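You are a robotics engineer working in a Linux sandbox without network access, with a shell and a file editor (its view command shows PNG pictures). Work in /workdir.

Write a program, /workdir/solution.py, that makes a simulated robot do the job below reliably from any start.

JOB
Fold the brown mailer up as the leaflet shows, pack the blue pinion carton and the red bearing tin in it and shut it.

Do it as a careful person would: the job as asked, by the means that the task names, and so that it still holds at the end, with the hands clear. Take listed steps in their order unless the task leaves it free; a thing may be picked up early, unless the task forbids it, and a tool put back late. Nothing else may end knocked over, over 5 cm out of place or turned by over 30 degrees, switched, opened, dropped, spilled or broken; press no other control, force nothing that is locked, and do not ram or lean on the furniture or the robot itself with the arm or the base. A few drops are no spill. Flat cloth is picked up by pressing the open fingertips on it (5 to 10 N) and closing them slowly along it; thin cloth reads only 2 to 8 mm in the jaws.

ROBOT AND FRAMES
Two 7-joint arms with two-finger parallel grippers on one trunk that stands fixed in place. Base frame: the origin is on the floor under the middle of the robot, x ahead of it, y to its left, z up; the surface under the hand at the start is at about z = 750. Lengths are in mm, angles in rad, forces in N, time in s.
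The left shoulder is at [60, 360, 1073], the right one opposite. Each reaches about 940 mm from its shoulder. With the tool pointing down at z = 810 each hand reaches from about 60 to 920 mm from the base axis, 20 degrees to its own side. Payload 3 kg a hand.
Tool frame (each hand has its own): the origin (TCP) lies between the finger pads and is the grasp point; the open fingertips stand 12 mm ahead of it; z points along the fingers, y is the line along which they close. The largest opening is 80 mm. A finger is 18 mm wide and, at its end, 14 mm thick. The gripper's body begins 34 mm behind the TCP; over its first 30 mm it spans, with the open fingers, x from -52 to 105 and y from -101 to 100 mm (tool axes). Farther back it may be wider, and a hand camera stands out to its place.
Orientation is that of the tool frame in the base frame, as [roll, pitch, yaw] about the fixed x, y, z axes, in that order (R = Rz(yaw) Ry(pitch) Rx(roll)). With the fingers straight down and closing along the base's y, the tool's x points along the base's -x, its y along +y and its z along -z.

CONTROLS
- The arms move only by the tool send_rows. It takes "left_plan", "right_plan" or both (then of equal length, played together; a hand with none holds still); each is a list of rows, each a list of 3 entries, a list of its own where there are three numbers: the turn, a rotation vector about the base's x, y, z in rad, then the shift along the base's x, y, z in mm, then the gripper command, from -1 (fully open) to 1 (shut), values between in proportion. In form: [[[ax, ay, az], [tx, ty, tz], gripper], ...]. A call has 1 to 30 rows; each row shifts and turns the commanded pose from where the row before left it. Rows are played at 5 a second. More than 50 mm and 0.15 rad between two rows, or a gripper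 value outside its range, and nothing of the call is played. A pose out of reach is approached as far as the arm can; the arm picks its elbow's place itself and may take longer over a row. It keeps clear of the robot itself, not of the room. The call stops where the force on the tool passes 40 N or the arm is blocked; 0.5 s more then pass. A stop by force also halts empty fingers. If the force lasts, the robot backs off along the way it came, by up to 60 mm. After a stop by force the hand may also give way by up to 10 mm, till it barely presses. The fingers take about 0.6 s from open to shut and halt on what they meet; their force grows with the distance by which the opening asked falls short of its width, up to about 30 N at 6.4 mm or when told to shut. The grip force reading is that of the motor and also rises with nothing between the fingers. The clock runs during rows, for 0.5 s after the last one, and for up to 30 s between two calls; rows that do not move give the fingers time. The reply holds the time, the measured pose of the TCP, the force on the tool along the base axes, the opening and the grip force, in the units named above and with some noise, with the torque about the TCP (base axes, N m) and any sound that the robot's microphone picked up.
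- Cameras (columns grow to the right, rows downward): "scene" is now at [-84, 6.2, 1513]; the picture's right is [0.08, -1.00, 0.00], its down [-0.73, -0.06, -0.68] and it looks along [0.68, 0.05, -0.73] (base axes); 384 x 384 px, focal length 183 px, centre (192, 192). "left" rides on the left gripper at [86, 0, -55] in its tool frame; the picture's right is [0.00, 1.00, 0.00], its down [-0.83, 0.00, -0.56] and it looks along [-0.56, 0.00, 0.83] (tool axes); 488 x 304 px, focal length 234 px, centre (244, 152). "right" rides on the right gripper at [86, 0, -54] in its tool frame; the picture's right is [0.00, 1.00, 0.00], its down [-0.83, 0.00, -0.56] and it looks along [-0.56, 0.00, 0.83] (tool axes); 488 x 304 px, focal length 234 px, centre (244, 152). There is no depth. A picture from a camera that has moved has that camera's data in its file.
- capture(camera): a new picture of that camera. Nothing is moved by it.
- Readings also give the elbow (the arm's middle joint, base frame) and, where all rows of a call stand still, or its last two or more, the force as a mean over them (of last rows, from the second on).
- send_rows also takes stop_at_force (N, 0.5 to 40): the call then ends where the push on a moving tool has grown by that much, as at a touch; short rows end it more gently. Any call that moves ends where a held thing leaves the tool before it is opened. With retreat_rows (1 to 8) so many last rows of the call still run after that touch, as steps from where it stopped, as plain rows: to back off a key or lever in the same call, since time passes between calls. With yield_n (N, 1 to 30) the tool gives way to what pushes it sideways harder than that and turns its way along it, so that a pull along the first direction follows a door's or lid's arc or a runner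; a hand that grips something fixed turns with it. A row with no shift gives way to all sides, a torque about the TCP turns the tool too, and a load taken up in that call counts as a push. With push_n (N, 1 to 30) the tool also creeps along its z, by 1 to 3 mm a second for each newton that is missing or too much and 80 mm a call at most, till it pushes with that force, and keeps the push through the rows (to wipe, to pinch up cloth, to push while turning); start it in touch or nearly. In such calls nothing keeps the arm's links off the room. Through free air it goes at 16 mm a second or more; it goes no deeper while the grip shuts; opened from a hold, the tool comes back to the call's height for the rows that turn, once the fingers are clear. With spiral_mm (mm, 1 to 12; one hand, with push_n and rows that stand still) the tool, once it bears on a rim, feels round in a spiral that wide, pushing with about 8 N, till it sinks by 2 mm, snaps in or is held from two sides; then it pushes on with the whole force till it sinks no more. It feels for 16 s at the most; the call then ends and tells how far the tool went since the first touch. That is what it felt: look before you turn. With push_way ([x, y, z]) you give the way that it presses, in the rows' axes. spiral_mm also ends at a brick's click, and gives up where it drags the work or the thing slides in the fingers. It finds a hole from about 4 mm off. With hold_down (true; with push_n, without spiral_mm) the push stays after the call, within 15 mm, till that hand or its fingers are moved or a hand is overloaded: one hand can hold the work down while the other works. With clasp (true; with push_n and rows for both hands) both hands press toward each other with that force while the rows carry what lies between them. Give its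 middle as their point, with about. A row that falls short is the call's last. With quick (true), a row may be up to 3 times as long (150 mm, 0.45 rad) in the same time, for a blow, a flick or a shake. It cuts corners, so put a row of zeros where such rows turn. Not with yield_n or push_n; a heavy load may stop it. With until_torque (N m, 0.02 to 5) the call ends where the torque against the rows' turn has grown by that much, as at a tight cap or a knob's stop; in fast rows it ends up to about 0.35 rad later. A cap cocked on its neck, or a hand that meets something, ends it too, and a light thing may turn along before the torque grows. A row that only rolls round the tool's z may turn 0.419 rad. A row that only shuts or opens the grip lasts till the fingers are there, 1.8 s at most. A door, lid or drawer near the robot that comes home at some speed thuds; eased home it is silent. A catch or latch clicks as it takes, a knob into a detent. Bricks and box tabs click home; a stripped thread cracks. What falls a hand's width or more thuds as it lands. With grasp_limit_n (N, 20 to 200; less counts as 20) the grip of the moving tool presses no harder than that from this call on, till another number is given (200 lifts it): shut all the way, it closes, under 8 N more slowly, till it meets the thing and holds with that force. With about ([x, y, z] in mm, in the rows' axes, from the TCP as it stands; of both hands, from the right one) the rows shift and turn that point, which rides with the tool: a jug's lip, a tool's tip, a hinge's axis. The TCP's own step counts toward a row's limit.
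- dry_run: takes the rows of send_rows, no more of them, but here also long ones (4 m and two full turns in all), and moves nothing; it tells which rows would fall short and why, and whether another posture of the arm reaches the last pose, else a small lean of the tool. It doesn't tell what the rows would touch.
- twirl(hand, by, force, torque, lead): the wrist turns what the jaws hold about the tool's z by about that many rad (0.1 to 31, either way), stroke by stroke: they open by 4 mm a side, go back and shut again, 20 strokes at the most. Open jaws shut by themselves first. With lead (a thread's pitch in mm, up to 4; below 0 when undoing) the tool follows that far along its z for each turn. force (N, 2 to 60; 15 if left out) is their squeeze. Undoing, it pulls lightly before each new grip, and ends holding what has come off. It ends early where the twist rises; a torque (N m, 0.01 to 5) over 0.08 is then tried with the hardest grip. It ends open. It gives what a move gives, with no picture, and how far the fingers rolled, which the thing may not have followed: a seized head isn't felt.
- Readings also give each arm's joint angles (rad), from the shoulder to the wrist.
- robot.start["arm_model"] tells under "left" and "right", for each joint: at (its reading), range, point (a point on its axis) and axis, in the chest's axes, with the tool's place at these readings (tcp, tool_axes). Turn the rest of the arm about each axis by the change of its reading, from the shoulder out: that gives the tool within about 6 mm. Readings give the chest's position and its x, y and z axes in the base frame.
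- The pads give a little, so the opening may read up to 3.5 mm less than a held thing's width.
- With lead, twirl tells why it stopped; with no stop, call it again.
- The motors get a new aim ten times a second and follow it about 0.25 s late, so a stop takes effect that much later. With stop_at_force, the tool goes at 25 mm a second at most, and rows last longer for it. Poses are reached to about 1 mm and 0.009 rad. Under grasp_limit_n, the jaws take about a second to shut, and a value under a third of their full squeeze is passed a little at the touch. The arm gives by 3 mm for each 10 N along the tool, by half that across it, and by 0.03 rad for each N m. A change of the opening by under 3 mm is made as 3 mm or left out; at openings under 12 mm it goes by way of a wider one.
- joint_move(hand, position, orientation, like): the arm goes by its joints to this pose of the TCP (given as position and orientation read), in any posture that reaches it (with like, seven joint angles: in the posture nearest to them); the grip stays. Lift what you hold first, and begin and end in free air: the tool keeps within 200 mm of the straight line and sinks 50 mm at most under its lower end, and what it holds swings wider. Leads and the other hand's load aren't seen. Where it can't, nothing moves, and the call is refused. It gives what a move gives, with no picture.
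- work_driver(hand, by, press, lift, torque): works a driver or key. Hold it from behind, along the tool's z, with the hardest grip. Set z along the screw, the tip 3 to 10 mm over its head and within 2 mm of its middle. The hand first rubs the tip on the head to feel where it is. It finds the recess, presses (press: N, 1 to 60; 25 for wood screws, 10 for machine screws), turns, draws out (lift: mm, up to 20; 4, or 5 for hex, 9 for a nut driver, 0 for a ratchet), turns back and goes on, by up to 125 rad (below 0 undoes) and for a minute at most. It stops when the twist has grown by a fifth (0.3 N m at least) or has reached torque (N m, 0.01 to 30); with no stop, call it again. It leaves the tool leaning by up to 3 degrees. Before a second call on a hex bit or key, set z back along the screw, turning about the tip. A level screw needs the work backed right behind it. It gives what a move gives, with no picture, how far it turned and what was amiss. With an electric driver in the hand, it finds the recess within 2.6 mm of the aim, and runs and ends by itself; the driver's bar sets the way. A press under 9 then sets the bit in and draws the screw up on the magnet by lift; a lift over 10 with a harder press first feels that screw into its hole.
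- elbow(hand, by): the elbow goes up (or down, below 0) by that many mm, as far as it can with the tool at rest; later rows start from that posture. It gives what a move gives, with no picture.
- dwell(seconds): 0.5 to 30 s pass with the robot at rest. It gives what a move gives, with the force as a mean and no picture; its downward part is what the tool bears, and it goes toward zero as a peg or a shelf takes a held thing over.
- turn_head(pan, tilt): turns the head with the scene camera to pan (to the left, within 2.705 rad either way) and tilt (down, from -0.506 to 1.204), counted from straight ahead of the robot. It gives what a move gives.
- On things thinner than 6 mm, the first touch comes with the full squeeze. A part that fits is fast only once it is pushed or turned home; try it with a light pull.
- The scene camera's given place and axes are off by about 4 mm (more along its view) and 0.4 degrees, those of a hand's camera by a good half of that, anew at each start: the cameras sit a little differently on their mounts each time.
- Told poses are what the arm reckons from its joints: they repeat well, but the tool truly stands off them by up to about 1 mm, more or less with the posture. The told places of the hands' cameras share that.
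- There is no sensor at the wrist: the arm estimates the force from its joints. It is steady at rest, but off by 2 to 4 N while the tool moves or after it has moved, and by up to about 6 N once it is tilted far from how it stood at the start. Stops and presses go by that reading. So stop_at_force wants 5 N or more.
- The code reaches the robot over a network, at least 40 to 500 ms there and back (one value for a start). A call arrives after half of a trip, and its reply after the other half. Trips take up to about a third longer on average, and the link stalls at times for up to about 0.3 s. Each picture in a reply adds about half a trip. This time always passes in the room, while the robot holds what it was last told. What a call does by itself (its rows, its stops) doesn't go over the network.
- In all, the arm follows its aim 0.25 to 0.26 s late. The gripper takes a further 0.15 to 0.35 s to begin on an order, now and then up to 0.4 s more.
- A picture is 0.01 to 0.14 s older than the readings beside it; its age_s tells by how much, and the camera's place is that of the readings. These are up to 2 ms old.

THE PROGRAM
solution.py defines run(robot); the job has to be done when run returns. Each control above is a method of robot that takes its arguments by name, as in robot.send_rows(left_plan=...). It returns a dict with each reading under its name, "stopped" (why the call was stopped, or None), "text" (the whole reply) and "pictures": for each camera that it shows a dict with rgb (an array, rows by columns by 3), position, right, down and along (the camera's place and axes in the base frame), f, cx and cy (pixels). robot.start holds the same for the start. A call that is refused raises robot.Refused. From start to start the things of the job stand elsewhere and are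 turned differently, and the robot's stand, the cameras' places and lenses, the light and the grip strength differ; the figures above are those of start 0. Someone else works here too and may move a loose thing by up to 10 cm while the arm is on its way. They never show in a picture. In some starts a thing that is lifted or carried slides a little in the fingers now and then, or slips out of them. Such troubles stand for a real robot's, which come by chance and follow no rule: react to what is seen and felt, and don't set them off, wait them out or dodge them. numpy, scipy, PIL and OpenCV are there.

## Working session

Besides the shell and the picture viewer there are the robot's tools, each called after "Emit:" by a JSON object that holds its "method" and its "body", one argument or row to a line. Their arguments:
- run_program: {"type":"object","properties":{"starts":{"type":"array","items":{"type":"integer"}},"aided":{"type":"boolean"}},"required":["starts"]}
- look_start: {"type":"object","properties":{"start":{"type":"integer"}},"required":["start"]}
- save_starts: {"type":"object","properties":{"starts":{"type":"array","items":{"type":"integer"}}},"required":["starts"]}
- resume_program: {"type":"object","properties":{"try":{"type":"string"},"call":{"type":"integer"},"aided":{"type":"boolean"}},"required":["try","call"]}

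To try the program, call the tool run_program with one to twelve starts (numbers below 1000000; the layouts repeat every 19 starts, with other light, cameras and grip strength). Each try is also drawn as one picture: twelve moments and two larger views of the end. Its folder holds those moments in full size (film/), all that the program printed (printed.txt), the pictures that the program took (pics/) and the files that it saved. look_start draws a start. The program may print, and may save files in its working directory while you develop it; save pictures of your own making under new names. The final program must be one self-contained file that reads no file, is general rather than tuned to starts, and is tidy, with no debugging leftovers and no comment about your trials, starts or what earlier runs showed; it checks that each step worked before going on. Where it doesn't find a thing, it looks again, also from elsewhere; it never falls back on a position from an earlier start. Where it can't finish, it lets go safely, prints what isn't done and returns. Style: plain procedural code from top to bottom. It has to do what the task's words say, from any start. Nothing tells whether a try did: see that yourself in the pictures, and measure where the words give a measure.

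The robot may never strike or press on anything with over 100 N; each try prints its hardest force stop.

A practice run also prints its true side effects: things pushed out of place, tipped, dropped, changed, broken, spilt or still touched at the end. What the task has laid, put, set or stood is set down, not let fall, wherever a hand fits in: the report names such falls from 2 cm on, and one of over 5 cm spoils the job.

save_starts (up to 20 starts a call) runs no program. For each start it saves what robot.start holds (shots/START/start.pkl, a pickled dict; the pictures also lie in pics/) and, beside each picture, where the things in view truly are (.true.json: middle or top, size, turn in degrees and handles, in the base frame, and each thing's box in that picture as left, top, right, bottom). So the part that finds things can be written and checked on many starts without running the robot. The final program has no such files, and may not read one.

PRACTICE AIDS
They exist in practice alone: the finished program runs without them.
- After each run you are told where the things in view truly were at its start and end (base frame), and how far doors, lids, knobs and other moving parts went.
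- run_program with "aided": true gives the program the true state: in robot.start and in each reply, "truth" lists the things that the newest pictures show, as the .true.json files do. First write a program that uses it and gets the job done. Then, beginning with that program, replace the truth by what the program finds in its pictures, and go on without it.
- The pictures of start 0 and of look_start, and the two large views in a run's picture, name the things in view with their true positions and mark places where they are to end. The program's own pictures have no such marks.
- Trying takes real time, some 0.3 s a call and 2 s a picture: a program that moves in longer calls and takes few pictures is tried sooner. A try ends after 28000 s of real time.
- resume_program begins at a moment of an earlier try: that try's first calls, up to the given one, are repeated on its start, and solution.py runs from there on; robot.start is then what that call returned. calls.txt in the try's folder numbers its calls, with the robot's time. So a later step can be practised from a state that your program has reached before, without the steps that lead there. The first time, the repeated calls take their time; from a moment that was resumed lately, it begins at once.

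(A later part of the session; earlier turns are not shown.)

Emit:
{"method": "run_program", "body": {
  "starts": [24,35,36,37,41,44,53,57],
  "aided": true
}}

```text
start 24: the program ran to its end; ended at 804 s after 466 calls; force stops 0; side effects: none; picture: runs/048_start24/film.png
truly, at the start (base frame, mm): brown mailer middle [434.0, -8.0, 751.0], turned -94.0 degrees; blue pinion carton middle [538.0, 269.0, 759.0], turned 21.0 degrees; brown mailer inside top [438.0, -8.0, 753.0], turned -94.0 degrees; red bearing tin middle [535.0, -203.0, 758.0], turned -56.0 degrees; yellow club t-shirt middle [511.0, 462.0, 802.0], its own corners (two of the hem, then the upper outer ends) [[631.0, 483.0, 805.0], [628.0, 418.0, 800.0], [541.0, 391.0, 801.0], [545.0, 534.0, 803.0]], the middle of its top edge [636.0, 462.0, 799.0], 27% lying open; brown mailer right lid wing middle [589.0, -113.0, 751.0], turned to 0.0 degrees (shut 90.0, open 0.0); brown mailer right back ear middle [507.0, -116.0, 751.0], turned to 0.0 degrees (shut 90.0, open 0.0); folded yellow club t-shirt middle [529.0, 461.0, 760.0], turned -91.0 degrees; brown mailer right inner wall middle [421.0, -188.0, 751.0], turned to -0.0 degrees (shut 90.0, open 0.0); brown mailer lid middle [596.0, -19.0, 751.0], turned to -0.0 degrees (shut 90.0, open 0.0); brown mailer right outer wall middle [426.0, -122.0, 751.0], turned to -0.0 degrees (shut 90.0, open 0.0); brown mailer tuck flap middle [672.0, -25.0, 751.0], turned to -0.0 degrees (shut 90.0, open 0.0); brown mailer back wall middle [516.0, -14.0, 751.0], turned to -0.0 degrees (shut 90.0, open 0.0); brown mailer left inner wall middle [447.0, 172.0, 751.0], turned to -0.0 degrees (shut 90.0, open 0.0); desk lamp middle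 [846.0, -375.0, 978.0], turned -78.0 degrees; brown mailer right front ear middle [346.0, -104.0, 751.0], turned to -0.0 degrees (shut 90.0, open 0.0)
truly, at the end (base frame, mm): brown mailer right wall top middle [464.0, -81.0, 812.0], turned to 91.4 degrees (shut 90.0, open 0.0); brown mailer left wall top middle [462.0, 79.0, 812.0], turned to 91.4 degrees (shut 90.0, open 0.0); brown mailer right outer wall middle [464.0, -84.0, 782.0], turned to 89.5 degrees (shut 90.0, open 0.0); brown mailer right lid wing middle [465.0, -72.0, 788.0], turned to 93.3 degrees (shut 90.0, open 0.0); brown mailer right inner wall middle [464.0, -77.0, 783.0], turned to 87.9 degrees (shut 90.0, open 0.0); brown mailer left lid wing middle [463.0, 71.0, 788.0], turned to 89.0 degrees (shut 90.0, open 0.0); brown mailer left outer wall middle [462.0, 83.0, 782.0], turned to 89.5 degrees (shut 90.0, open 0.0); brown mailer left inner wall middle [462.0, 75.0, 783.0], turned to 87.9 degrees (shut 90.0, open 0.0); brown mailer lid middle [463.0, -1.0, 810.0], turned to 91.5 degrees (shut 90.0, open 0.0); brown mailer back wall middle [514.0, 0.0, 782.0], turned to 91.1 degrees (shut 90.0, open 0.0); brown mailer front wall middle [411.0, -2.0, 782.0], turned to 89.3 degrees (shut 90.0, open 0.0); instruction sheet middle [385.0, -400.0, 750.0], its own corners [[273.0, -337.0, 750.0], [288.0, -485.0, 750.0], [497.0, -463.0, 750.0], [482.0, -316.0, 750.0]], 100% lying open; yellow club t-shirt middle [511.0, 462.0, 802.0], its own corners (two of the hem, then the upper outer ends) [[631.0, 483.0, 805.0], [628.0, 418.0, 800.0], [541.0, 391.0, 801.0], [545.0, 534.0, 803.0]], the middle of its top edge [636.0, 462.0, 799.0], 27% lying open; folded yellow club t-shirt middle [529.0, 461.0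, 760.0], turned -91.0 degrees; parts scale middle [665.0, -500.0, 759.0], turned -90.0 degrees; mailer leaflet middle [911.0, 123.0, 883.0], turned -86.0 degrees
truly, parts that move: brown mailer right lid wing turns from 90 (shut) to 0 (open) degrees: 0 at the start, -1.5 to 164.1 on the way, 93.3 at the end; brown mailer right back ear turns from 90 (shut) to 0 (open) degrees: 0 at the start, 0 to 156.1 on the way, 89.4 at the end; brown mailer right inner wall turns from 90 (shut) to 0 (open) degrees: -0 at the start, -0 to 154.2 on the way, 87.9 at the end; brown mailer lid turns from 90 (shut) to 0 (open) degrees: -0 at the start, -81.4 to 91.5 on the way, 91.5 at the end; brown mailer right outer wall turns from 90 (shut) to 0 (open) degrees: -0 at the start, -0 to 90.5 on the way, 89.5 at the end; brown mailer tuck flap turns from 90 (shut) to 0 (open) degrees: -0 at the start, -7 to 109 on the way, 88.1 at the end; brown mailer back wall turns from 90 (shut) to 0 (open) degrees: -0 at the start, -0 to 130.7 on the way, 91.1 at the end; brown mailer left inner wall turns from 90 (shut) to 0 (open) degrees: -0 at the start, -0 to 154.2 on the way, 87.9 at the end
The mailer is folded, packed and shut.

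start 35: the program ran to its end; ended at 831 s after 487 calls; force stops 2, the hardest at 40 N; side effects: none; picture: runs/048_start35/film.png
truly, at the start (base frame, mm): brown mailer middle [558.0, -18.0, 751.0], turned -102.0 degrees; blue pinion carton middle [628.0, 243.0, 759.0], turned 1.0 degrees; brown mailer inside top [562.0, -19.0, 753.0], turned -102.0 degrees; red bearing tin middle [671.0, -253.0, 758.0], turned -74.0 degrees; brown mailer left inner wall middle [596.0, 158.0, 751.0], turned to -0.0 degrees (shut 90.0, open 0.0); brown mailer left wall top middle [589.0, 126.0, 751.0], turned to -0.0 degrees (shut 90.0, open 0.0); yellow club t-shirt middle [611.0, 412.0, 802.0], its own corners (two of the hem, then the upper outer ends) [[731.0, 433.0, 805.0], [728.0, 368.0, 800.0], [641.0, 341.0, 801.0], [645.0, 484.0, 803.0]], the middle of its top edge [736.0, 412.0, 799.0], 27% lying open; brown mailer left outer wall middle [582.0, 93.0, 751.0], turned to -0.0 degrees (shut 90.0, open 0.0); brown mailer left front ear middle [501.0, 99.0, 751.0], turned to -0.0 degrees (shut 90.0, open 0.0); folded yellow club t-shirt middle [631.0, 419.0, 781.0], turned -89.0 degrees; folded yellow club t-shirt middle [629.0, 411.0, 760.0], turned -91.0 degrees; brown mailer left back ear middle [658.0, 65.0, 751.0], turned to 0.0 degrees (shut 90.0, open 0.0); brown mailer right inner wall middle [519.0, -195.0, 751.0], turned to -0.0 degrees (shut 90.0, open 0.0); brown mailer right wall top middle [526.0, -163.0, 751.0], turned to -0.0 degrees (shut 90.0, open 0.0); brown mailer front wall middle [478.0, -1.0, 751.0], turned to 0.0 degrees (shut 90.0, open 0.0); brown mailer right back ear middle [615.0, -136.0, 751.0], turned to 0.0 degrees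 (shut 90.0, open 0.0)
truly, at the end (base frame, mm): brown mailer right wall top middle [501.0, -127.0, 812.0], turned to 91.5 degrees (shut 90.0, open 0.0); brown mailer left wall top middle [502.0, 34.0, 812.0], turned to 91.7 degrees (shut 90.0, open 0.0); brown mailer right outer wall middle [501.0, -130.0, 782.0], turned to 89.5 degrees (shut 90.0, open 0.0); brown mailer right lid wing middle [502.0, -118.0, 788.0], turned to 92.4 degrees (shut 90.0, open 0.0); brown mailer left outer wall middle [502.0, 37.0, 782.0], turned to 89.6 degrees (shut 90.0, open 0.0); brown mailer left lid wing middle [503.0, 24.0, 788.0], turned to 92.6 degrees (shut 90.0, open 0.0); brown mailer right inner wall middle [501.0, -123.0, 783.0], turned to 87.8 degrees (shut 90.0, open 0.0); brown mailer left inner wall middle [502.0, 30.0, 783.0], turned to 87.6 degrees (shut 90.0, open 0.0); brown mailer lid middle [502.0, -47.0, 810.0], turned to 91.4 degrees (shut 90.0, open 0.0); brown mailer back wall middle [552.0, -47.0, 782.0], turned to 91.2 degrees (shut 90.0, open 0.0); brown mailer front wall middle [450.0, -46.0, 782.0], turned to 89.2 degrees (shut 90.0, open 0.0); instruction sheet middle [485.0, -450.0, 750.0], its own corners [[373.0, -387.0, 750.0], [388.0, -535.0, 750.0], [597.0, -513.0, 750.0], [582.0, -366.0, 750.0]], 100% lying open; yellow club t-shirt middle [611.0, 412.0, 802.0], its own corners (two of the hem, then the upper outer ends) [[731.0, 433.0, 805.0], [728.0, 368.0, 800.0], [641.0, 341.0, 801.0], [645.0, 484.0, 803.0]], the middle of its top edge [736.0, 412.0, 799.0], 27% lying open; folded yellow club t-shirt middle [629.0, 411.0, 760.0], turned -91.0 degrees
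truly, parts that move: brown mailer left inner wall turns from 90 (shut) to 0 (open) degrees: -0 at the start, -0 to 154.2 on the way, 87.6 at the end; brown mailer left wall top turns from 90 (shut) to 0 (open) degrees: -0 at the start, -0 to 94.1 on the way, 91.7 at the end; brown mailer left outer wall turns from 90 (shut) to 0 (open) degrees: -0 at the start, -0.1 to 90.5 on the way, 89.6 at the end; brown mailer left front ear turns from 90 (shut) to 0 (open) degrees: -0 at the start, -0 to 153.1 on the way, 89.4 at the end; brown mailer left back ear turns from 90 (shut) to 0 (open) degrees: 0 at the start, 0 to 156.5 on the way, 89.4 at the end; brown mailer right inner wall turns from 90 (shut) to 0 (open) degrees: -0 at the start, -0 to 154.4 on the way, 87.8 at the end; brown mailer right wall top turns from 90 (shut) to 0 (open) degrees: -0 at the start, -0.1 to 94.1 on the way, 91.5 at the end; brown mailer front wall turns from 90 (shut) to 0 (open) degrees: 0 at the start, 0 to 128.1 on the way, 89.2 at the end
The mailer is folded, packed and shut.

start 36: the program ran to its end; ended at 840 s after 496 calls; force stops 2, the hardest at 40 N; side effects: none; picture: runs/048_start36/film.png
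truly, at the start (base frame, mm): brown mailer middle [412.0, -19.0, 751.0], turned -104.0 degrees; blue pinion carton middle [569.0, 203.0, 759.0], turned 21.0 degrees; brown mailer inside top [416.0, -20.0, 753.0], turned -104.0 degrees; red bearing tin middle [556.0, -254.0, 758.0], turned -90.0 degrees; brown mailer right lid wing middle [547.0, -150.0, 751.0], turned to 0.0 degrees (shut 90.0, open 0.0); yellow club t-shirt middle [511.0, 412.0, 802.0], its own corners (two of the hem, then the upper outer ends) [[631.0, 433.0, 805.0], [628.0, 368.0, 800.0], [541.0, 342.0, 801.0], [545.0, 484.0, 803.0]], the middle of its top edge [636.0, 412.0, 799.0], 27% lying open; parts scale middle [665.0, -550.0, 759.0], turned -90.0 degrees; instruction sheet middle [385.0, -450.0, 750.0], its own corners [[273.0, -387.0, 750.0], [288.0, -535.0, 750.0], [497.0, -513.0, 750.0], [482.0, -365.0, 750.0]], 100% lying open; brown mailer right back ear middle [465.0, -138.0, 751.0], turned to 0.0 degrees (shut 90.0, open 0.0); parts scale tare button middle [579.0, -605.0, 769.0], slid to -0.0 (shut 0.0, open 2.0); folded yellow club t-shirt middle [529.0, 411.0, 760.0], turned -91.0 degrees; brown mailer right inner wall middle [368.0, -195.0, 751.0], turned to -0.0 degrees (shut 90.0, open 0.0); desk lamp middle [846.0, -425.0, 978.0], turned -78.0 degrees; brown mailer left inner wall middle [456.0, 156.0, 751.0], turned to -0.0 degrees (shut 90.0, open 0.0); brown mailer tuck flap middle [644.0, -78.0, 751.0], turned to -0.0 degrees (shut 90.0, open 0.0); brown mailer lid middle [569.0, -59.0, 751.0], turned to -0.0 degrees (shut 90.0, open 0.0)
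truly, at the end (base frame, mm): brown mailer right wall top middle [469.0, -150.0, 812.0], turned to 91.4 degrees (shut 90.0, open 0.0); brown mailer left wall top middle [467.0, 10.0, 812.0], turned to 91.6 degrees (shut 90.0, open 0.0); brown mailer right outer wall middle [469.0, -154.0, 782.0], turned to 89.5 degrees (shut 90.0, open 0.0); brown mailer left outer wall middle [467.0, 14.0, 782.0], turned to 89.6 degrees (shut 90.0, open 0.0); brown mailer right lid wing middle [470.0, -141.0, 788.0], turned to 91.8 degrees (shut 90.0, open 0.0); brown mailer left lid wing middle [469.0, 1.0, 788.0], turned to 93.3 degrees (shut 90.0, open 0.0); brown mailer right inner wall middle [469.0, -146.0, 783.0], turned to 87.9 degrees (shut 90.0, open 0.0); brown mailer left inner wall middle [467.0, 6.0, 783.0], turned to 87.7 degrees (shut 90.0, open 0.0); brown mailer lid middle [468.0, -70.0, 810.0], turned to 91.5 degrees (shut 90.0, open 0.0); brown mailer back wall middle [519.0, -69.0, 782.0], turned to 91.1 degrees (shut 90.0, open 0.0); brown mailer front wall middle [416.0, -71.0, 782.0], turned to 89.2 degrees (shut 90.0, open 0.0); instruction sheet middle [385.0, -450.0, 750.0], its own corners [[273.0, -387.0, 750.0], [288.0, -535.0, 750.0], [497.0, -513.0, 750.0], [482.0, -365.0, 750.0]], 100% lying open; yellow club t-shirt middle [511.0, 412.0, 802.0], its own corners (two of the hem, then the upper outer ends) [[631.0, 433.0, 805.0], [628.0, 368.0, 800.0], [541.0, 342.0, 801.0], [545.0, 484.0, 803.0]], the middle of its top edge [636.0, 412.0, 799.0], 27% lying open; folded yellow club t-shirt middle [529.0, 411.0, 760.0], turned -91.0 degrees; mailer leaflet middle [870.0, 68.0, 883.0], turned -81.0 degrees; parts scale middle [665.0, -550.0, 759.0], turned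 -90.0 degrees
truly, parts that move: brown mailer right lid wing turns from 90 (shut) to 0 (open) degrees: 0 at the start, -7 to 161.8 on the way, 91.8 at the end; brown mailer right back ear turns from 90 (shut) to 0 (open) degrees: 0 at the start, 0 to 156.2 on the way, 89.5 at the end; parts scale tare button slides from 0 (shut) to 2 (open) mm: -0 at the start, -0 to -0 on the way, -0 at the end; brown mailer right inner wall turns from 90 (shut) to 0 (open) degrees: -0 at the start, -0 to 154.2 on the way, 87.9 at the end; brown mailer left inner wall turns from 90 (shut) to 0 (open) degrees: -0 at the start, -0 to 154.2 on the way, 87.7 at the end; brown mailer tuck flap turns from 90 (shut) to 0 (open) degrees: -0 at the start, -6.9 to 110.7 on the way, 88.1 at the end; brown mailer lid turns from 90 (shut) to 0 (open) degrees: -0 at the start, -82.1 to 91.5 on the way, 91.5 at the end; brown mailer right outer wall turns from 90 (shut) to 0 (open) degrees: -0 at the start, -0.1 to 90.5 on the way, 89.5 at the end
The mailer is folded, packed and shut.

start 37: the program ran to its end; ended at 847 s after 473 calls; force stops 0; side effects: none; picture: runs/048_start37/film.png
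truly, at the start (base frame, mm): brown mailer middle [423.0, 59.0, 751.0], turned -79.0 degrees; blue pinion carton middle [590.0, 242.0, 759.0], turned 0.0 degrees; brown mailer inside top [427.0, 59.0, 753.0], turned -79.0 degrees; red bearing tin middle [617.0, -259.0, 758.0], turned -68.0 degrees; yellow club t-shirt middle [561.0, 412.0, 802.0], its own corners (two of the hem, then the upper outer ends) [[681.0, 433.0, 805.0], [678.0, 368.0, 800.0], [591.0, 341.0, 801.0], [595.0, 484.0, 803.0]], the middle of its top edge [686.0, 412.0, 799.0], 27% lying open; folded yellow club t-shirt middle [579.0, 411.0, 760.0], turned -91.0 degrees; brown mailer right inner wall middle [457.0, -119.0, 751.0], turned to -0.0 degrees (shut 90.0, open 0.0); brown mailer left lid wing middle [566.0, 181.0, 751.0], turned to 0.0 degrees (shut 90.0, open 0.0); brown mailer right wall top middle [451.0, -87.0, 751.0], turned to -0.0 degrees (shut 90.0, open 0.0); brown mailer right back ear middle [521.0, -27.0, 751.0], turned to 0.0 degrees (shut 90.0, open 0.0); brown mailer left back ear middle [484.0, 174.0, 751.0], turned to 0.0 degrees (shut 90.0, open 0.0); brown mailer right outer wall middle [444.0, -53.0, 751.0], turned to -0.0 degrees (shut 90.0, open 0.0); brown mailer right lid wing middle [600.0, -4.0, 751.0], turned to 0.0 degrees (shut 90.0, open 0.0); brown mailer left inner wall middle [390.0, 236.0, 751.0], turned to -0.0 degrees (shut 90.0, open 0.0); brown mailer left outer wall middle [402.0, 171.0, 751.0], turned to -0.0 degrees (shut 90.0, open 0.0); brown mailer lid middle [583.0, 88.0, 751.0], turned to -0.0 degrees (shut 90.0, open 0.0)
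truly, at the end (base frame, mm): brown mailer right wall top middle [469.0, -123.0, 812.0], turned to 92.2 degrees (shut 90.0, open 0.0); brown mailer left wall top middle [463.0, 38.0, 812.0], turned to 91.8 degrees (shut 90.0, open 0.0); brown mailer right outer wall middle [469.0, -126.0, 782.0], turned to 89.6 degrees (shut 90.0, open 0.0); brown mailer right lid wing middle [470.0, -113.0, 788.0], turned to 93.6 degrees (shut 90.0, open 0.0); brown mailer left outer wall middle [463.0, 41.0, 782.0], turned to 89.5 degrees (shut 90.0, open 0.0); brown mailer left lid wing middle [465.0, 29.0, 788.0], turned to 91.2 degrees (shut 90.0, open 0.0); brown mailer right inner wall middle [469.0, -119.0, 783.0], turned to 87.1 degrees (shut 90.0, open 0.0); brown mailer left inner wall middle [463.0, 34.0, 783.0], turned to 87.5 degrees (shut 90.0, open 0.0); brown mailer lid middle [466.0, -43.0, 810.0], turned to 91.5 degrees (shut 90.0, open 0.0); brown mailer back wall middle [517.0, -41.0, 782.0], turned to 91.2 degrees (shut 90.0, open 0.0); brown mailer front wall middle [414.0, -45.0, 782.0], turned to 89.2 degrees (shut 90.0, open 0.0); instruction sheet middle [435.0, -450.0, 750.0], its own corners [[323.0, -387.0, 750.0], [338.0, -535.0, 750.0], [547.0, -513.0, 750.0], [532.0, -366.0, 750.0]], 100% lying open; yellow club t-shirt middle [561.0, 412.0, 802.0], its own corners (two of the hem, then the upper outer ends) [[681.0, 433.0, 805.0], [678.0, 368.0, 800.0], [591.0, 341.0, 801.0], [595.0, 484.0, 803.0]], the middle of its top edge [686.0, 412.0, 799.0], 27% lying open; folded yellow club t-shirt middle [579.0, 411.0, 760.0], turned -91.0 degrees
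truly, parts that move: brown mailer right inner wall turns from 90 (shut) to 0 (open) degrees: -0 at the start, -0.6 to 154.3 on the way, 87.1 at the end; brown mailer left lid wing turns from 90 (shut) to 0 (open) degrees: 0 at the start, -1.5 to 160.8 on the way, 91.2 at the end; brown mailer right wall top turns from 90 (shut) to 0 (open) degrees: -0 at the start, -0.4 to 94.1 on the way, 92.2 at the end; brown mailer right back ear turns from 90 (shut) to 0 (open) degrees: 0 at the start, 0 to 157 on the way, 89.5 at the end; brown mailer left back ear turns from 90 (shut) to 0 (open) degrees: 0 at the start, 0 to 158.8 on the way, 89.5 at the end; brown mailer right outer wall turns from 90 (shut) to 0 (open) degrees: -0 at the start, -0.1 to 90.5 on the way, 89.6 at the end; brown mailer right lid wing turns from 90 (shut) to 0 (open) degrees: 0 at the start, -6.6 to 164.9 on the way, 93.6 at the end; brown mailer left inner wall turns from 90 (shut) to 0 (open) degrees: -0 at the start, -0 to 154.2 on the way, 87.5 at the end
The mailer is folded, packed and shut.

start 41: the program ran to its end; ended at 885 s after 480 calls; force stops 1, the hardest at 40 N; side effects: none; picture: runs/048_start41/film.png
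truly, at the start (base frame, mm): brown mailer middle [437.0, 77.0, 751.0], turned -95.0 degrees; blue pinion carton middle [540.0, 242.0, 759.0], turned 0.0 degrees; brown mailer inside top [440.0, 77.0, 753.0], turned -95.0 degrees; red bearing tin middle [576.0, -269.0, 758.0], turned -84.0 degrees; brown mailer left back ear middle [526.0, 172.0, 751.0], turned to 0.0 degrees (shut 90.0, open 0.0); brown mailer right inner wall middle [421.0, -103.0, 751.0], turned to -0.0 degrees (shut 90.0, open 0.0); brown mailer left wall top middle [450.0, 224.0, 751.0], turned to -0.0 degrees (shut 90.0, open 0.0); brown mailer left outer wall middle [447.0, 191.0, 751.0], turned to -0.0 degrees (shut 90.0, open 0.0); brown mailer left inner wall middle [453.0, 257.0, 751.0], turned to -0.0 degrees (shut 90.0, open 0.0); brown mailer right wall top middle [423.0, -70.0, 751.0], turned to -0.0 degrees (shut 90.0, open 0.0); brown mailer right back ear middle [508.0, -32.0, 751.0], turned to 0.0 degrees (shut 90.0, open 0.0); brown mailer left lid wing middle [607.0, 157.0, 751.0], turned to 0.0 degrees (shut 90.0, open 0.0); brown mailer right lid wing middle [590.0, -31.0, 751.0], turned to 0.0 degrees (shut 90.0, open 0.0); brown mailer right outer wall middle [426.0, -36.0, 751.0], turned to -0.0 degrees (shut 90.0, open 0.0); yellow club t-shirt middle [511.0, 412.0, 802.0], its own corners (two of the hem, then the upper outer ends) [[631.0, 433.0, 805.0], [628.0, 368.0, 800.0], [541.0, 341.0, 801.0], [545.0, 484.0, 803.0]], the middle of its top edge [636.0, 412.0, 799.0], 27% lying open; brown mailer back wall middle [518.0, 70.0, 751.0], turned to -0.0 degrees (shut 90.0, open 0.0)
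truly, at the end (base frame, mm): brown mailer right wall top middle [479.0, -134.0, 812.0], turned to 92.0 degrees (shut 90.0, open 0.0); brown mailer left wall top middle [468.0, 26.0, 812.0], turned to 91.6 degrees (shut 90.0, open 0.0); brown mailer right outer wall middle [479.0, -137.0, 782.0], turned to 89.6 degrees (shut 90.0, open 0.0); brown mailer right lid wing middle [479.0, -125.0, 788.0], turned to 91.8 degrees (shut 90.0, open 0.0); brown mailer left lid wing middle [470.0, 19.0, 788.0], turned to 89.1 degrees (shut 90.0, open 0.0); brown mailer left outer wall middle [467.0, 30.0, 782.0], turned to 89.6 degrees (shut 90.0, open 0.0); brown mailer right inner wall middle [478.0, -130.0, 783.0], turned to 87.3 degrees (shut 90.0, open 0.0); brown mailer left inner wall middle [468.0, 22.0, 783.0], turned to 87.7 degrees (shut 90.0, open 0.0); brown mailer lid middle [474.0, -54.0, 810.0], turned to 91.5 degrees (shut 90.0, open 0.0); brown mailer back wall middle [524.0, -50.0, 782.0], turned to 90.9 degrees (shut 90.0, open 0.0); brown mailer front wall middle [421.0, -57.0, 782.0], turned to 89.4 degrees (shut 90.0, open 0.0); instruction sheet middle [385.0, -450.0, 750.0], its own corners [[273.0, -387.0, 750.0], [288.0, -535.0, 750.0], [497.0, -513.0, 750.0], [482.0, -366.0, 750.0]], 100% lying open; yellow club t-shirt middle [511.0, 412.0, 802.0], its own corners (two of the hem, then the upper outer ends) [[631.0, 433.0, 805.0], [628.0, 368.0, 800.0], [541.0, 341.0, 801.0], [545.0, 484.0, 803.0]], the middle of its top edge [636.0, 412.0, 799.0], 27% lying open; folded yellow club t-shirt middle [529.0, 411.0, 760.0], turned -91.0 degrees; mailer leaflet middle [851.0, 125.0, 883.0], turned -75.0 degrees; parts scale middle [665.0, -550.0, 759.0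], turned -90.0 degrees
truly, parts that move: brown mailer left back ear turns from 90 (shut) to 0 (open) degrees: 0 at the start, 0 to 158.9 on the way, 89.5 at the end; brown mailer right inner wall turns from 90 (shut) to 0 (open) degrees: -0 at the start, -0 to 154.2 on the way, 87.3 at the end; brown mailer left wall top turns from 90 (shut) to 0 (open) degrees: -0 at the start, -0 to 94.1 on the way, 91.6 at the end; brown mailer left outer wall turns from 90 (shut) to 0 (open) degrees: -0 at the start, -0.1 to 90.5 on the way, 89.6 at the end; brown mailer left inner wall turns from 90 (shut) to 0 (open) degrees: -0 at the start, -0 to 154.2 on the way, 87.7 at the end; brown mailer right wall top turns from 90 (shut) to 0 (open) degrees: -0 at the start, -0.1 to 94.2 on the way, 92 at the end; brown mailer right back ear turns from 90 (shut) to 0 (open) degrees: 0 at the start, -0.1 to 156.6 on the way, 89.5 at the end; brown mailer left lid wing turns from 90 (shut) to 0 (open) degrees: 0 at the start, -1.1 to 156.2 on the way, 89.1 at the end
The mailer is folded, packed and shut.

start 44: the program ran to its end; ended at 962 s after 508 calls; force stops 3, the hardest at 40 N; side effects: none; picture: runs/048_start44/film.png
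truly, at the start (base frame, mm): brown mailer middle [526.0, -29.0, 751.0], turned -108.0 degrees; blue pinion carton middle [649.0, 218.0, 759.0], turned -16.0 degrees; brown mailer inside top [530.0, -30.0, 753.0], turned -108.0 degrees; red bearing tin middle [718.0, -246.0, 758.0], turned -92.0 degrees; brown mailer left inner wall middle [581.0, 143.0, 751.0], turned to -0.0 degrees (shut 90.0, open 0.0); yellow club t-shirt middle [661.0, 412.0, 802.0], its own corners (two of the hem, then the upper outer ends) [[781.0, 433.0, 805.0], [778.0, 368.0, 800.0], [691.0, 341.0, 801.0], [695.0, 484.0, 803.0]], the middle of its top edge [786.0, 412.0, 799.0], 27% lying open; brown mailer left wall top middle [571.0, 112.0, 751.0], turned to -0.0 degrees (shut 90.0, open 0.0); brown mailer left outer wall middle [561.0, 80.0, 751.0], turned to -0.0 degrees (shut 90.0, open 0.0); folded yellow club t-shirt middle [681.0, 419.0, 781.0], turned -89.0 degrees; brown mailer left front ear middle [480.0, 93.0, 751.0], turned to -0.0 degrees (shut 90.0, open 0.0); folded yellow club t-shirt middle [679.0, 411.0, 760.0], turned -91.0 degrees; brown mailer right back ear middle [572.0, -151.0, 751.0], turned to 0.0 degrees (shut 90.0, open 0.0); brown mailer right inner wall middle [471.0, -201.0, 751.0], turned to -0.0 degrees (shut 90.0, open 0.0); brown mailer right lid wing middle [652.0, -168.0, 751.0], turned to 0.0 degrees (shut 90.0, open 0.0); brown mailer right wall top middle [481.0, -170.0, 751.0], turned to -0.0 degrees (shut 90.0, open 0.0); brown mailer left back ear middle [634.0, 44.0, 751.0], turned to 0.0 degrees (shut 90.0, open 0.0)
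truly, at the end (base frame, mm): brown mailer right wall top middle [510.0, -139.0, 812.0], turned to 91.7 degrees (shut 90.0, open 0.0); brown mailer left wall top middle [507.0, 21.0, 812.0], turned to 92.0 degrees (shut 90.0, open 0.0); brown mailer right outer wall middle [510.0, -142.0, 782.0], turned to 89.6 degrees (shut 90.0, open 0.0); brown mailer right lid wing middle [511.0, -130.0, 788.0], turned to 91.9 degrees (shut 90.0, open 0.0); brown mailer left outer wall middle [507.0, 25.0, 782.0], turned to 89.5 degrees (shut 90.0, open 0.0); brown mailer left lid wing middle [509.0, 12.0, 788.0], turned to 94.3 degrees (shut 90.0, open 0.0); brown mailer right inner wall middle [510.0, -135.0, 783.0], turned to 87.6 degrees (shut 90.0, open 0.0); brown mailer left inner wall middle [507.0, 18.0, 783.0], turned to 87.3 degrees (shut 90.0, open 0.0); brown mailer lid middle [509.0, -59.0, 810.0], turned to 91.5 degrees (shut 90.0, open 0.0); brown mailer back wall middle [560.0, -58.0, 782.0], turned to 91.1 degrees (shut 90.0, open 0.0); brown mailer front wall middle [457.0, -60.0, 782.0], turned to 89.3 degrees (shut 90.0, open 0.0); instruction sheet middle [535.0, -450.0, 750.0], its own corners [[423.0, -388.0, 750.0], [438.0, -535.0, 750.0], [647.0, -513.0, 750.0], [632.0, -366.0, 750.0]], 100% lying open; yellow club t-shirt middle [661.0, 412.0, 802.0], its own corners (two of the hem, then the upper outer ends) [[781.0, 433.0, 805.0], [778.0, 368.0, 800.0], [691.0, 341.0, 801.0], [695.0, 484.0, 803.0]], the middle of its top edge [786.0, 412.0, 799.0], 27% lying open; folded yellow club t-shirt middle [679.0, 411.0, 760.0], turned -91.0 degrees
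truly, parts that move: brown mailer left inner wall turns from 90 (shut) to 0 (open) degrees: -0 at the start, -0 to 154.2 on the way, 87.3 at the end; brown mailer left wall top turns from 90 (shut) to 0 (open) degrees: -0 at the start, -0 to 94.3 on the way, 92 at the end; brown mailer left outer wall turns from 90 (shut) to 0 (open) degrees: -0 at the start, -0.1 to 90.5 on the way, 89.5 at the end; brown mailer left front ear turns from 90 (shut) to 0 (open) degrees: -0 at the start, -0 to 151.1 on the way, 89.4 at the end; brown mailer right back ear turns from 90 (shut) to 0 (open) degrees: 0 at the start, -0.1 to 154.7 on the way, 89.5 at the end; brown mailer right inner wall turns from 90 (shut) to 0 (open) degrees: -0 at the start, -0.1 to 154.3 on the way, 87.6 at the end; brown mailer right lid wing turns from 90 (shut) to 0 (open) degrees: 0 at the start, -6.8 to 160.6 on the way, 91.9 at the end; brown mailer right wall top turns from 90 (shut) to 0 (open) degrees: -0 at the start, -0.1 to 94.1 on the way, 91.7 at the end
The mailer is folded, packed and shut.

start 53: the program ran to its end; ended at 1025 s after 499 calls; force stops 2, the hardest at 40 N; side effects: none; picture: runs/048_start53/film.png
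truly, at the start (base frame, mm): brown mailer middle [512.0, 77.0, 751.0], turned -108.0 degrees; blue pinion carton middle [643.0, 332.0, 759.0], turned 18.0 degrees; brown mailer inside top [516.0, 76.0, 753.0], turned -108.0 degrees; red bearing tin middle [667.0, -140.0, 758.0], turned -75.0 degrees; brown mailer right lid wing middle [639.0, -62.0, 751.0], turned to 0.0 degrees (shut 90.0, open 0.0); brown mailer right back ear middle [558.0, -45.0, 751.0], turned to 0.0 degrees (shut 90.0, open 0.0); brown mailer right inner wall middle [457.0, -96.0, 751.0], turned to -0.0 degrees (shut 90.0, open 0.0); brown mailer right outer wall middle [478.0, -32.0, 751.0], turned to -0.0 degrees (shut 90.0, open 0.0); brown mailer lid middle [667.0, 28.0, 751.0], turned to -0.0 degrees (shut 90.0, open 0.0); brown mailer back wall middle [591.0, 52.0, 751.0], turned to -0.0 degrees (shut 90.0, open 0.0); brown mailer tuck flap middle [740.0, 4.0, 751.0], turned to -0.0 degrees (shut 90.0, open 0.0); yellow club t-shirt middle [611.0, 512.0, 802.0], its own corners (two of the hem, then the upper outer ends) [[731.0, 533.0, 805.0], [728.0, 468.0, 800.0], [641.0, 442.0, 801.0], [645.0, 584.0, 803.0]], the middle of its top edge [736.0, 512.0, 799.0], 27% lying open; brown mailer left inner wall middle [567.0, 249.0, 751.0], turned to -0.0 degrees (shut 90.0, open 0.0); brown mailer right front ear middle [404.0, 4.0, 751.0], turned to -0.0 degrees (shut 90.0, open 0.0); brown mailer left wall top middle [557.0, 218.0, 751.0], turned to -0.0 degrees (shut 90.0, open 0.0); brown mailer left lid wing middle [696.0, 118.0, 751.0], turned to 0.0 degrees (shut 90.0, open 0.0)
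truly, at the end (base frame, mm): brown mailer right wall top middle [515.0, -34.0, 812.0], turned to 91.4 degrees (shut 90.0, open 0.0); brown mailer left wall top middle [503.0, 126.0, 812.0], turned to 91.0 degrees (shut 90.0, open 0.0); brown mailer right outer wall middle [515.0, -37.0, 782.0], turned to 89.5 degrees (shut 90.0, open 0.0); brown mailer right lid wing middle [515.0, -23.0, 788.0], turned to 94.9 degrees (shut 90.0, open 0.0); brown mailer right inner wall middle [515.0, -30.0, 783.0], turned to 88.0 degrees (shut 90.0, open 0.0); brown mailer left outer wall middle [502.0, 130.0, 782.0], turned to 89.5 degrees (shut 90.0, open 0.0); brown mailer left lid wing middle [505.0, 117.0, 788.0], turned to 92.6 degrees (shut 90.0, open 0.0); brown mailer left inner wall middle [503.0, 122.0, 783.0], turned to 88.3 degrees (shut 90.0, open 0.0); brown mailer lid middle [509.0, 46.0, 810.0], turned to 91.5 degrees (shut 90.0, open 0.0); brown mailer back wall middle [559.0, 50.0, 782.0], turned to 91.1 degrees (shut 90.0, open 0.0); brown mailer front wall middle [457.0, 42.0, 782.0], turned to 89.3 degrees (shut 90.0, open 0.0); instruction sheet middle [485.0, -350.0, 750.0], its own corners [[373.0, -287.0, 750.0], [388.0, -435.0, 750.0], [597.0, -413.0, 750.0], [582.0, -265.0, 750.0]], 100% lying open; yellow club t-shirt middle [611.0, 513.0, 802.0], its own corners (two of the hem, then the upper outer ends) [[731.0, 533.0, 805.0], [728.0, 468.0, 800.0], [641.0, 442.0, 801.0], [645.0, 584.0, 803.0]], the middle of its top edge [736.0, 512.0, 799.0], 27% lying open; folded yellow club t-shirt middle [629.0, 511.0, 760.0], turned -91.0 degrees
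truly, parts that move: brown mailer right lid wing turns from 90 (shut) to 0 (open) degrees: 0 at the start, -5.7 to 165.1 on the way, 94.9 at the end; brown mailer right back ear turns from 90 (shut) to 0 (open) degrees: 0 at the start, 0 to 155.4 on the way, 89.4 at the end; brown mailer right inner wall turns from 90 (shut) to 0 (open) degrees: -0 at the start, -0 to 154.3 on the way, 88 at the end; brown mailer right outer wall turns from 90 (shut) to 0 (open) degrees: -0 at the start, -0.2 to 90.5 on the way, 89.5 at the end; brown mailer lid turns from 90 (shut) to 0 (open) degrees: -0 at the start, -82.7 to 91.5 on the way, 91.5 at the end; brown mailer back wall turns from 90 (shut) to 0 (open) degrees: -0 at the start, -0 to 131.5 on the way, 91.1 at the end; brown mailer tuck flap turns from 90 (shut) to 0 (open) degrees: -0 at the start, -6.9 to 111.6 on the way, 88.1 at the end; brown mailer left inner wall turns from 90 (shut) to 0 (open) degrees: -0 at the start, -0 to 154.3 on the way, 88.3 at the end
The mailer is folded, packed and shut.

start 57: the program ran to its end; ended at 891 s after 474 calls; force stops 0; side effects: none; picture: runs/048_start57/film.png
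truly, at the start (base frame, mm): brown mailer middle [379.0, -49.0, 751.0], turned -110.0 degrees; blue pinion carton middle [514.0, 220.0, 759.0], turned 17.0 degrees; brown mailer inside top [383.0, -50.0, 753.0], turned -110.0 degrees; red bearing tin middle [555.0, -276.0, 758.0], turned -87.0 degrees; brown mailer right lid wing middle [499.0, -193.0, 751.0], turned to 0.0 degrees (shut 90.0, open 0.0); yellow club t-shirt middle [511.0, 412.0, 802.0], its own corners (two of the hem, then the upper outer ends) [[631.0, 433.0, 805.0], [628.0, 368.0, 800.0], [541.0, 342.0, 801.0], [545.0, 484.0, 803.0]], the middle of its top edge [636.0, 412.0, 799.0], 27% lying open; brown mailer tuck flap middle [604.0, -130.0, 751.0], turned to -0.0 degrees (shut 90.0, open 0.0); folded yellow club t-shirt middle [531.0, 419.0, 781.0], turned -89.0 degrees; brown mailer right back ear middle [420.0, -173.0, 751.0], turned to 0.0 degrees (shut 90.0, open 0.0); mailer leaflet middle [945.0, 105.0, 883.0], turned -91.0 degrees; instruction sheet middle [385.0, -450.0, 750.0], its own corners [[273.0, -387.0, 750.0], [288.0, -535.0, 750.0], [497.0, -513.0, 750.0], [482.0, -365.0, 750.0]], 100% lying open; brown mailer lid middle [532.0, -104.0, 751.0], turned to -0.0 degrees (shut 90.0, open 0.0); folded yellow club t-shirt middle [529.0, 411.0, 760.0], turned -91.0 degrees; parts scale middle [665.0, -550.0, 759.0], turned -90.0 degrees; brown mailer left inner wall middle [441.0, 121.0, 751.0], turned to -0.0 degrees (shut 90.0, open 0.0); desk lamp middle [846.0, -425.0, 978.0], turned -78.0 degrees
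truly, at the end (base frame, mm): brown mailer right wall top middle [472.0, -141.0, 812.0], turned to 91.8 degrees (shut 90.0, open 0.0); brown mailer left wall top middle [466.0, 19.0, 812.0], turned to 91.8 degrees (shut 90.0, open 0.0); brown mailer right outer wall middle [472.0, -145.0, 782.0], turned to 89.6 degrees (shut 90.0, open 0.0); brown mailer right lid wing middle [473.0, -133.0, 788.0], turned to 91.2 degrees (shut 90.0, open 0.0); brown mailer left outer wall middle [466.0, 22.0, 782.0], turned to 89.6 degrees (shut 90.0, open 0.0); brown mailer left lid wing middle [468.0, 10.0, 788.0], turned to 91.3 degrees (shut 90.0, open 0.0); brown mailer right inner wall middle [472.0, -137.0, 783.0], turned to 87.5 degrees (shut 90.0, open 0.0); brown mailer left inner wall middle [466.0, 15.0, 783.0], turned to 87.5 degrees (shut 90.0, open 0.0); brown mailer lid middle [469.0, -61.0, 810.0], turned to 91.5 degrees (shut 90.0, open 0.0); brown mailer back wall middle [520.0, -59.0, 782.0], turned to 91.1 degrees (shut 90.0, open 0.0); brown mailer front wall middle [417.0, -63.0, 782.0], turned to 89.3 degrees (shut 90.0, open 0.0); instruction sheet middle [385.0, -450.0, 750.0], its own corners [[273.0, -387.0, 750.0], [288.0, -535.0, 750.0], [497.0, -513.0, 750.0], [482.0, -365.0, 750.0]], 100% lying open; yellow club t-shirt middle [511.0, 412.0, 802.0], its own corners (two of the hem, then the upper outer ends) [[631.0, 433.0, 805.0], [628.0, 368.0, 800.0], [541.0, 342.0, 801.0], [545.0, 484.0, 803.0]], the middle of its top edge [636.0, 412.0, 799.0], 27% lying open; folded yellow club t-shirt middle [529.0, 411.0, 760.0], turned -91.0 degrees; parts scale middle [665.0, -550.0, 759.0], turned -90.0 degrees
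truly, parts that move: brown mailer right lid wing turns from 90 (shut) to 0 (open) degrees: 0 at the start, -6.2 to 159.6 on the way, 91.2 at the end; brown mailer tuck flap turns from 90 (shut) to 0 (open) degrees: -0 at the start, -7.1 to 113.1 on the way, 88.1 at the end; brown mailer right back ear turns from 90 (shut) to 0 (open) degrees: 0 at the start, 0 to 155.3 on the way, 89.5 at the end; brown mailer lid turns from 90 (shut) to 0 (open) degrees: -0 at the start, -84.6 to 91.5 on the way, 91.5 at the end; brown mailer left inner wall turns from 90 (shut) to 0 (open) degrees: -0 at the start, -0 to 154.3 on the way, 87.5 at the end; brown mailer right inner wall turns from 90 (shut) to 0 (open) degrees: -0 at the start, -0.4 to 154.3 on the way, 87.5 at the end; brown mailer right outer wall turns from 90 (shut) to 0 (open) degrees: -0 at the start, -0 to 90.5 on the way, 89.6 at the end; brown mailer back wall turns from 90 (shut) to 0 (open) degrees: -0 at the start, -0 to 132.7 on the way, 91.1 at the end
The mailer is folded, packed and shut.
```

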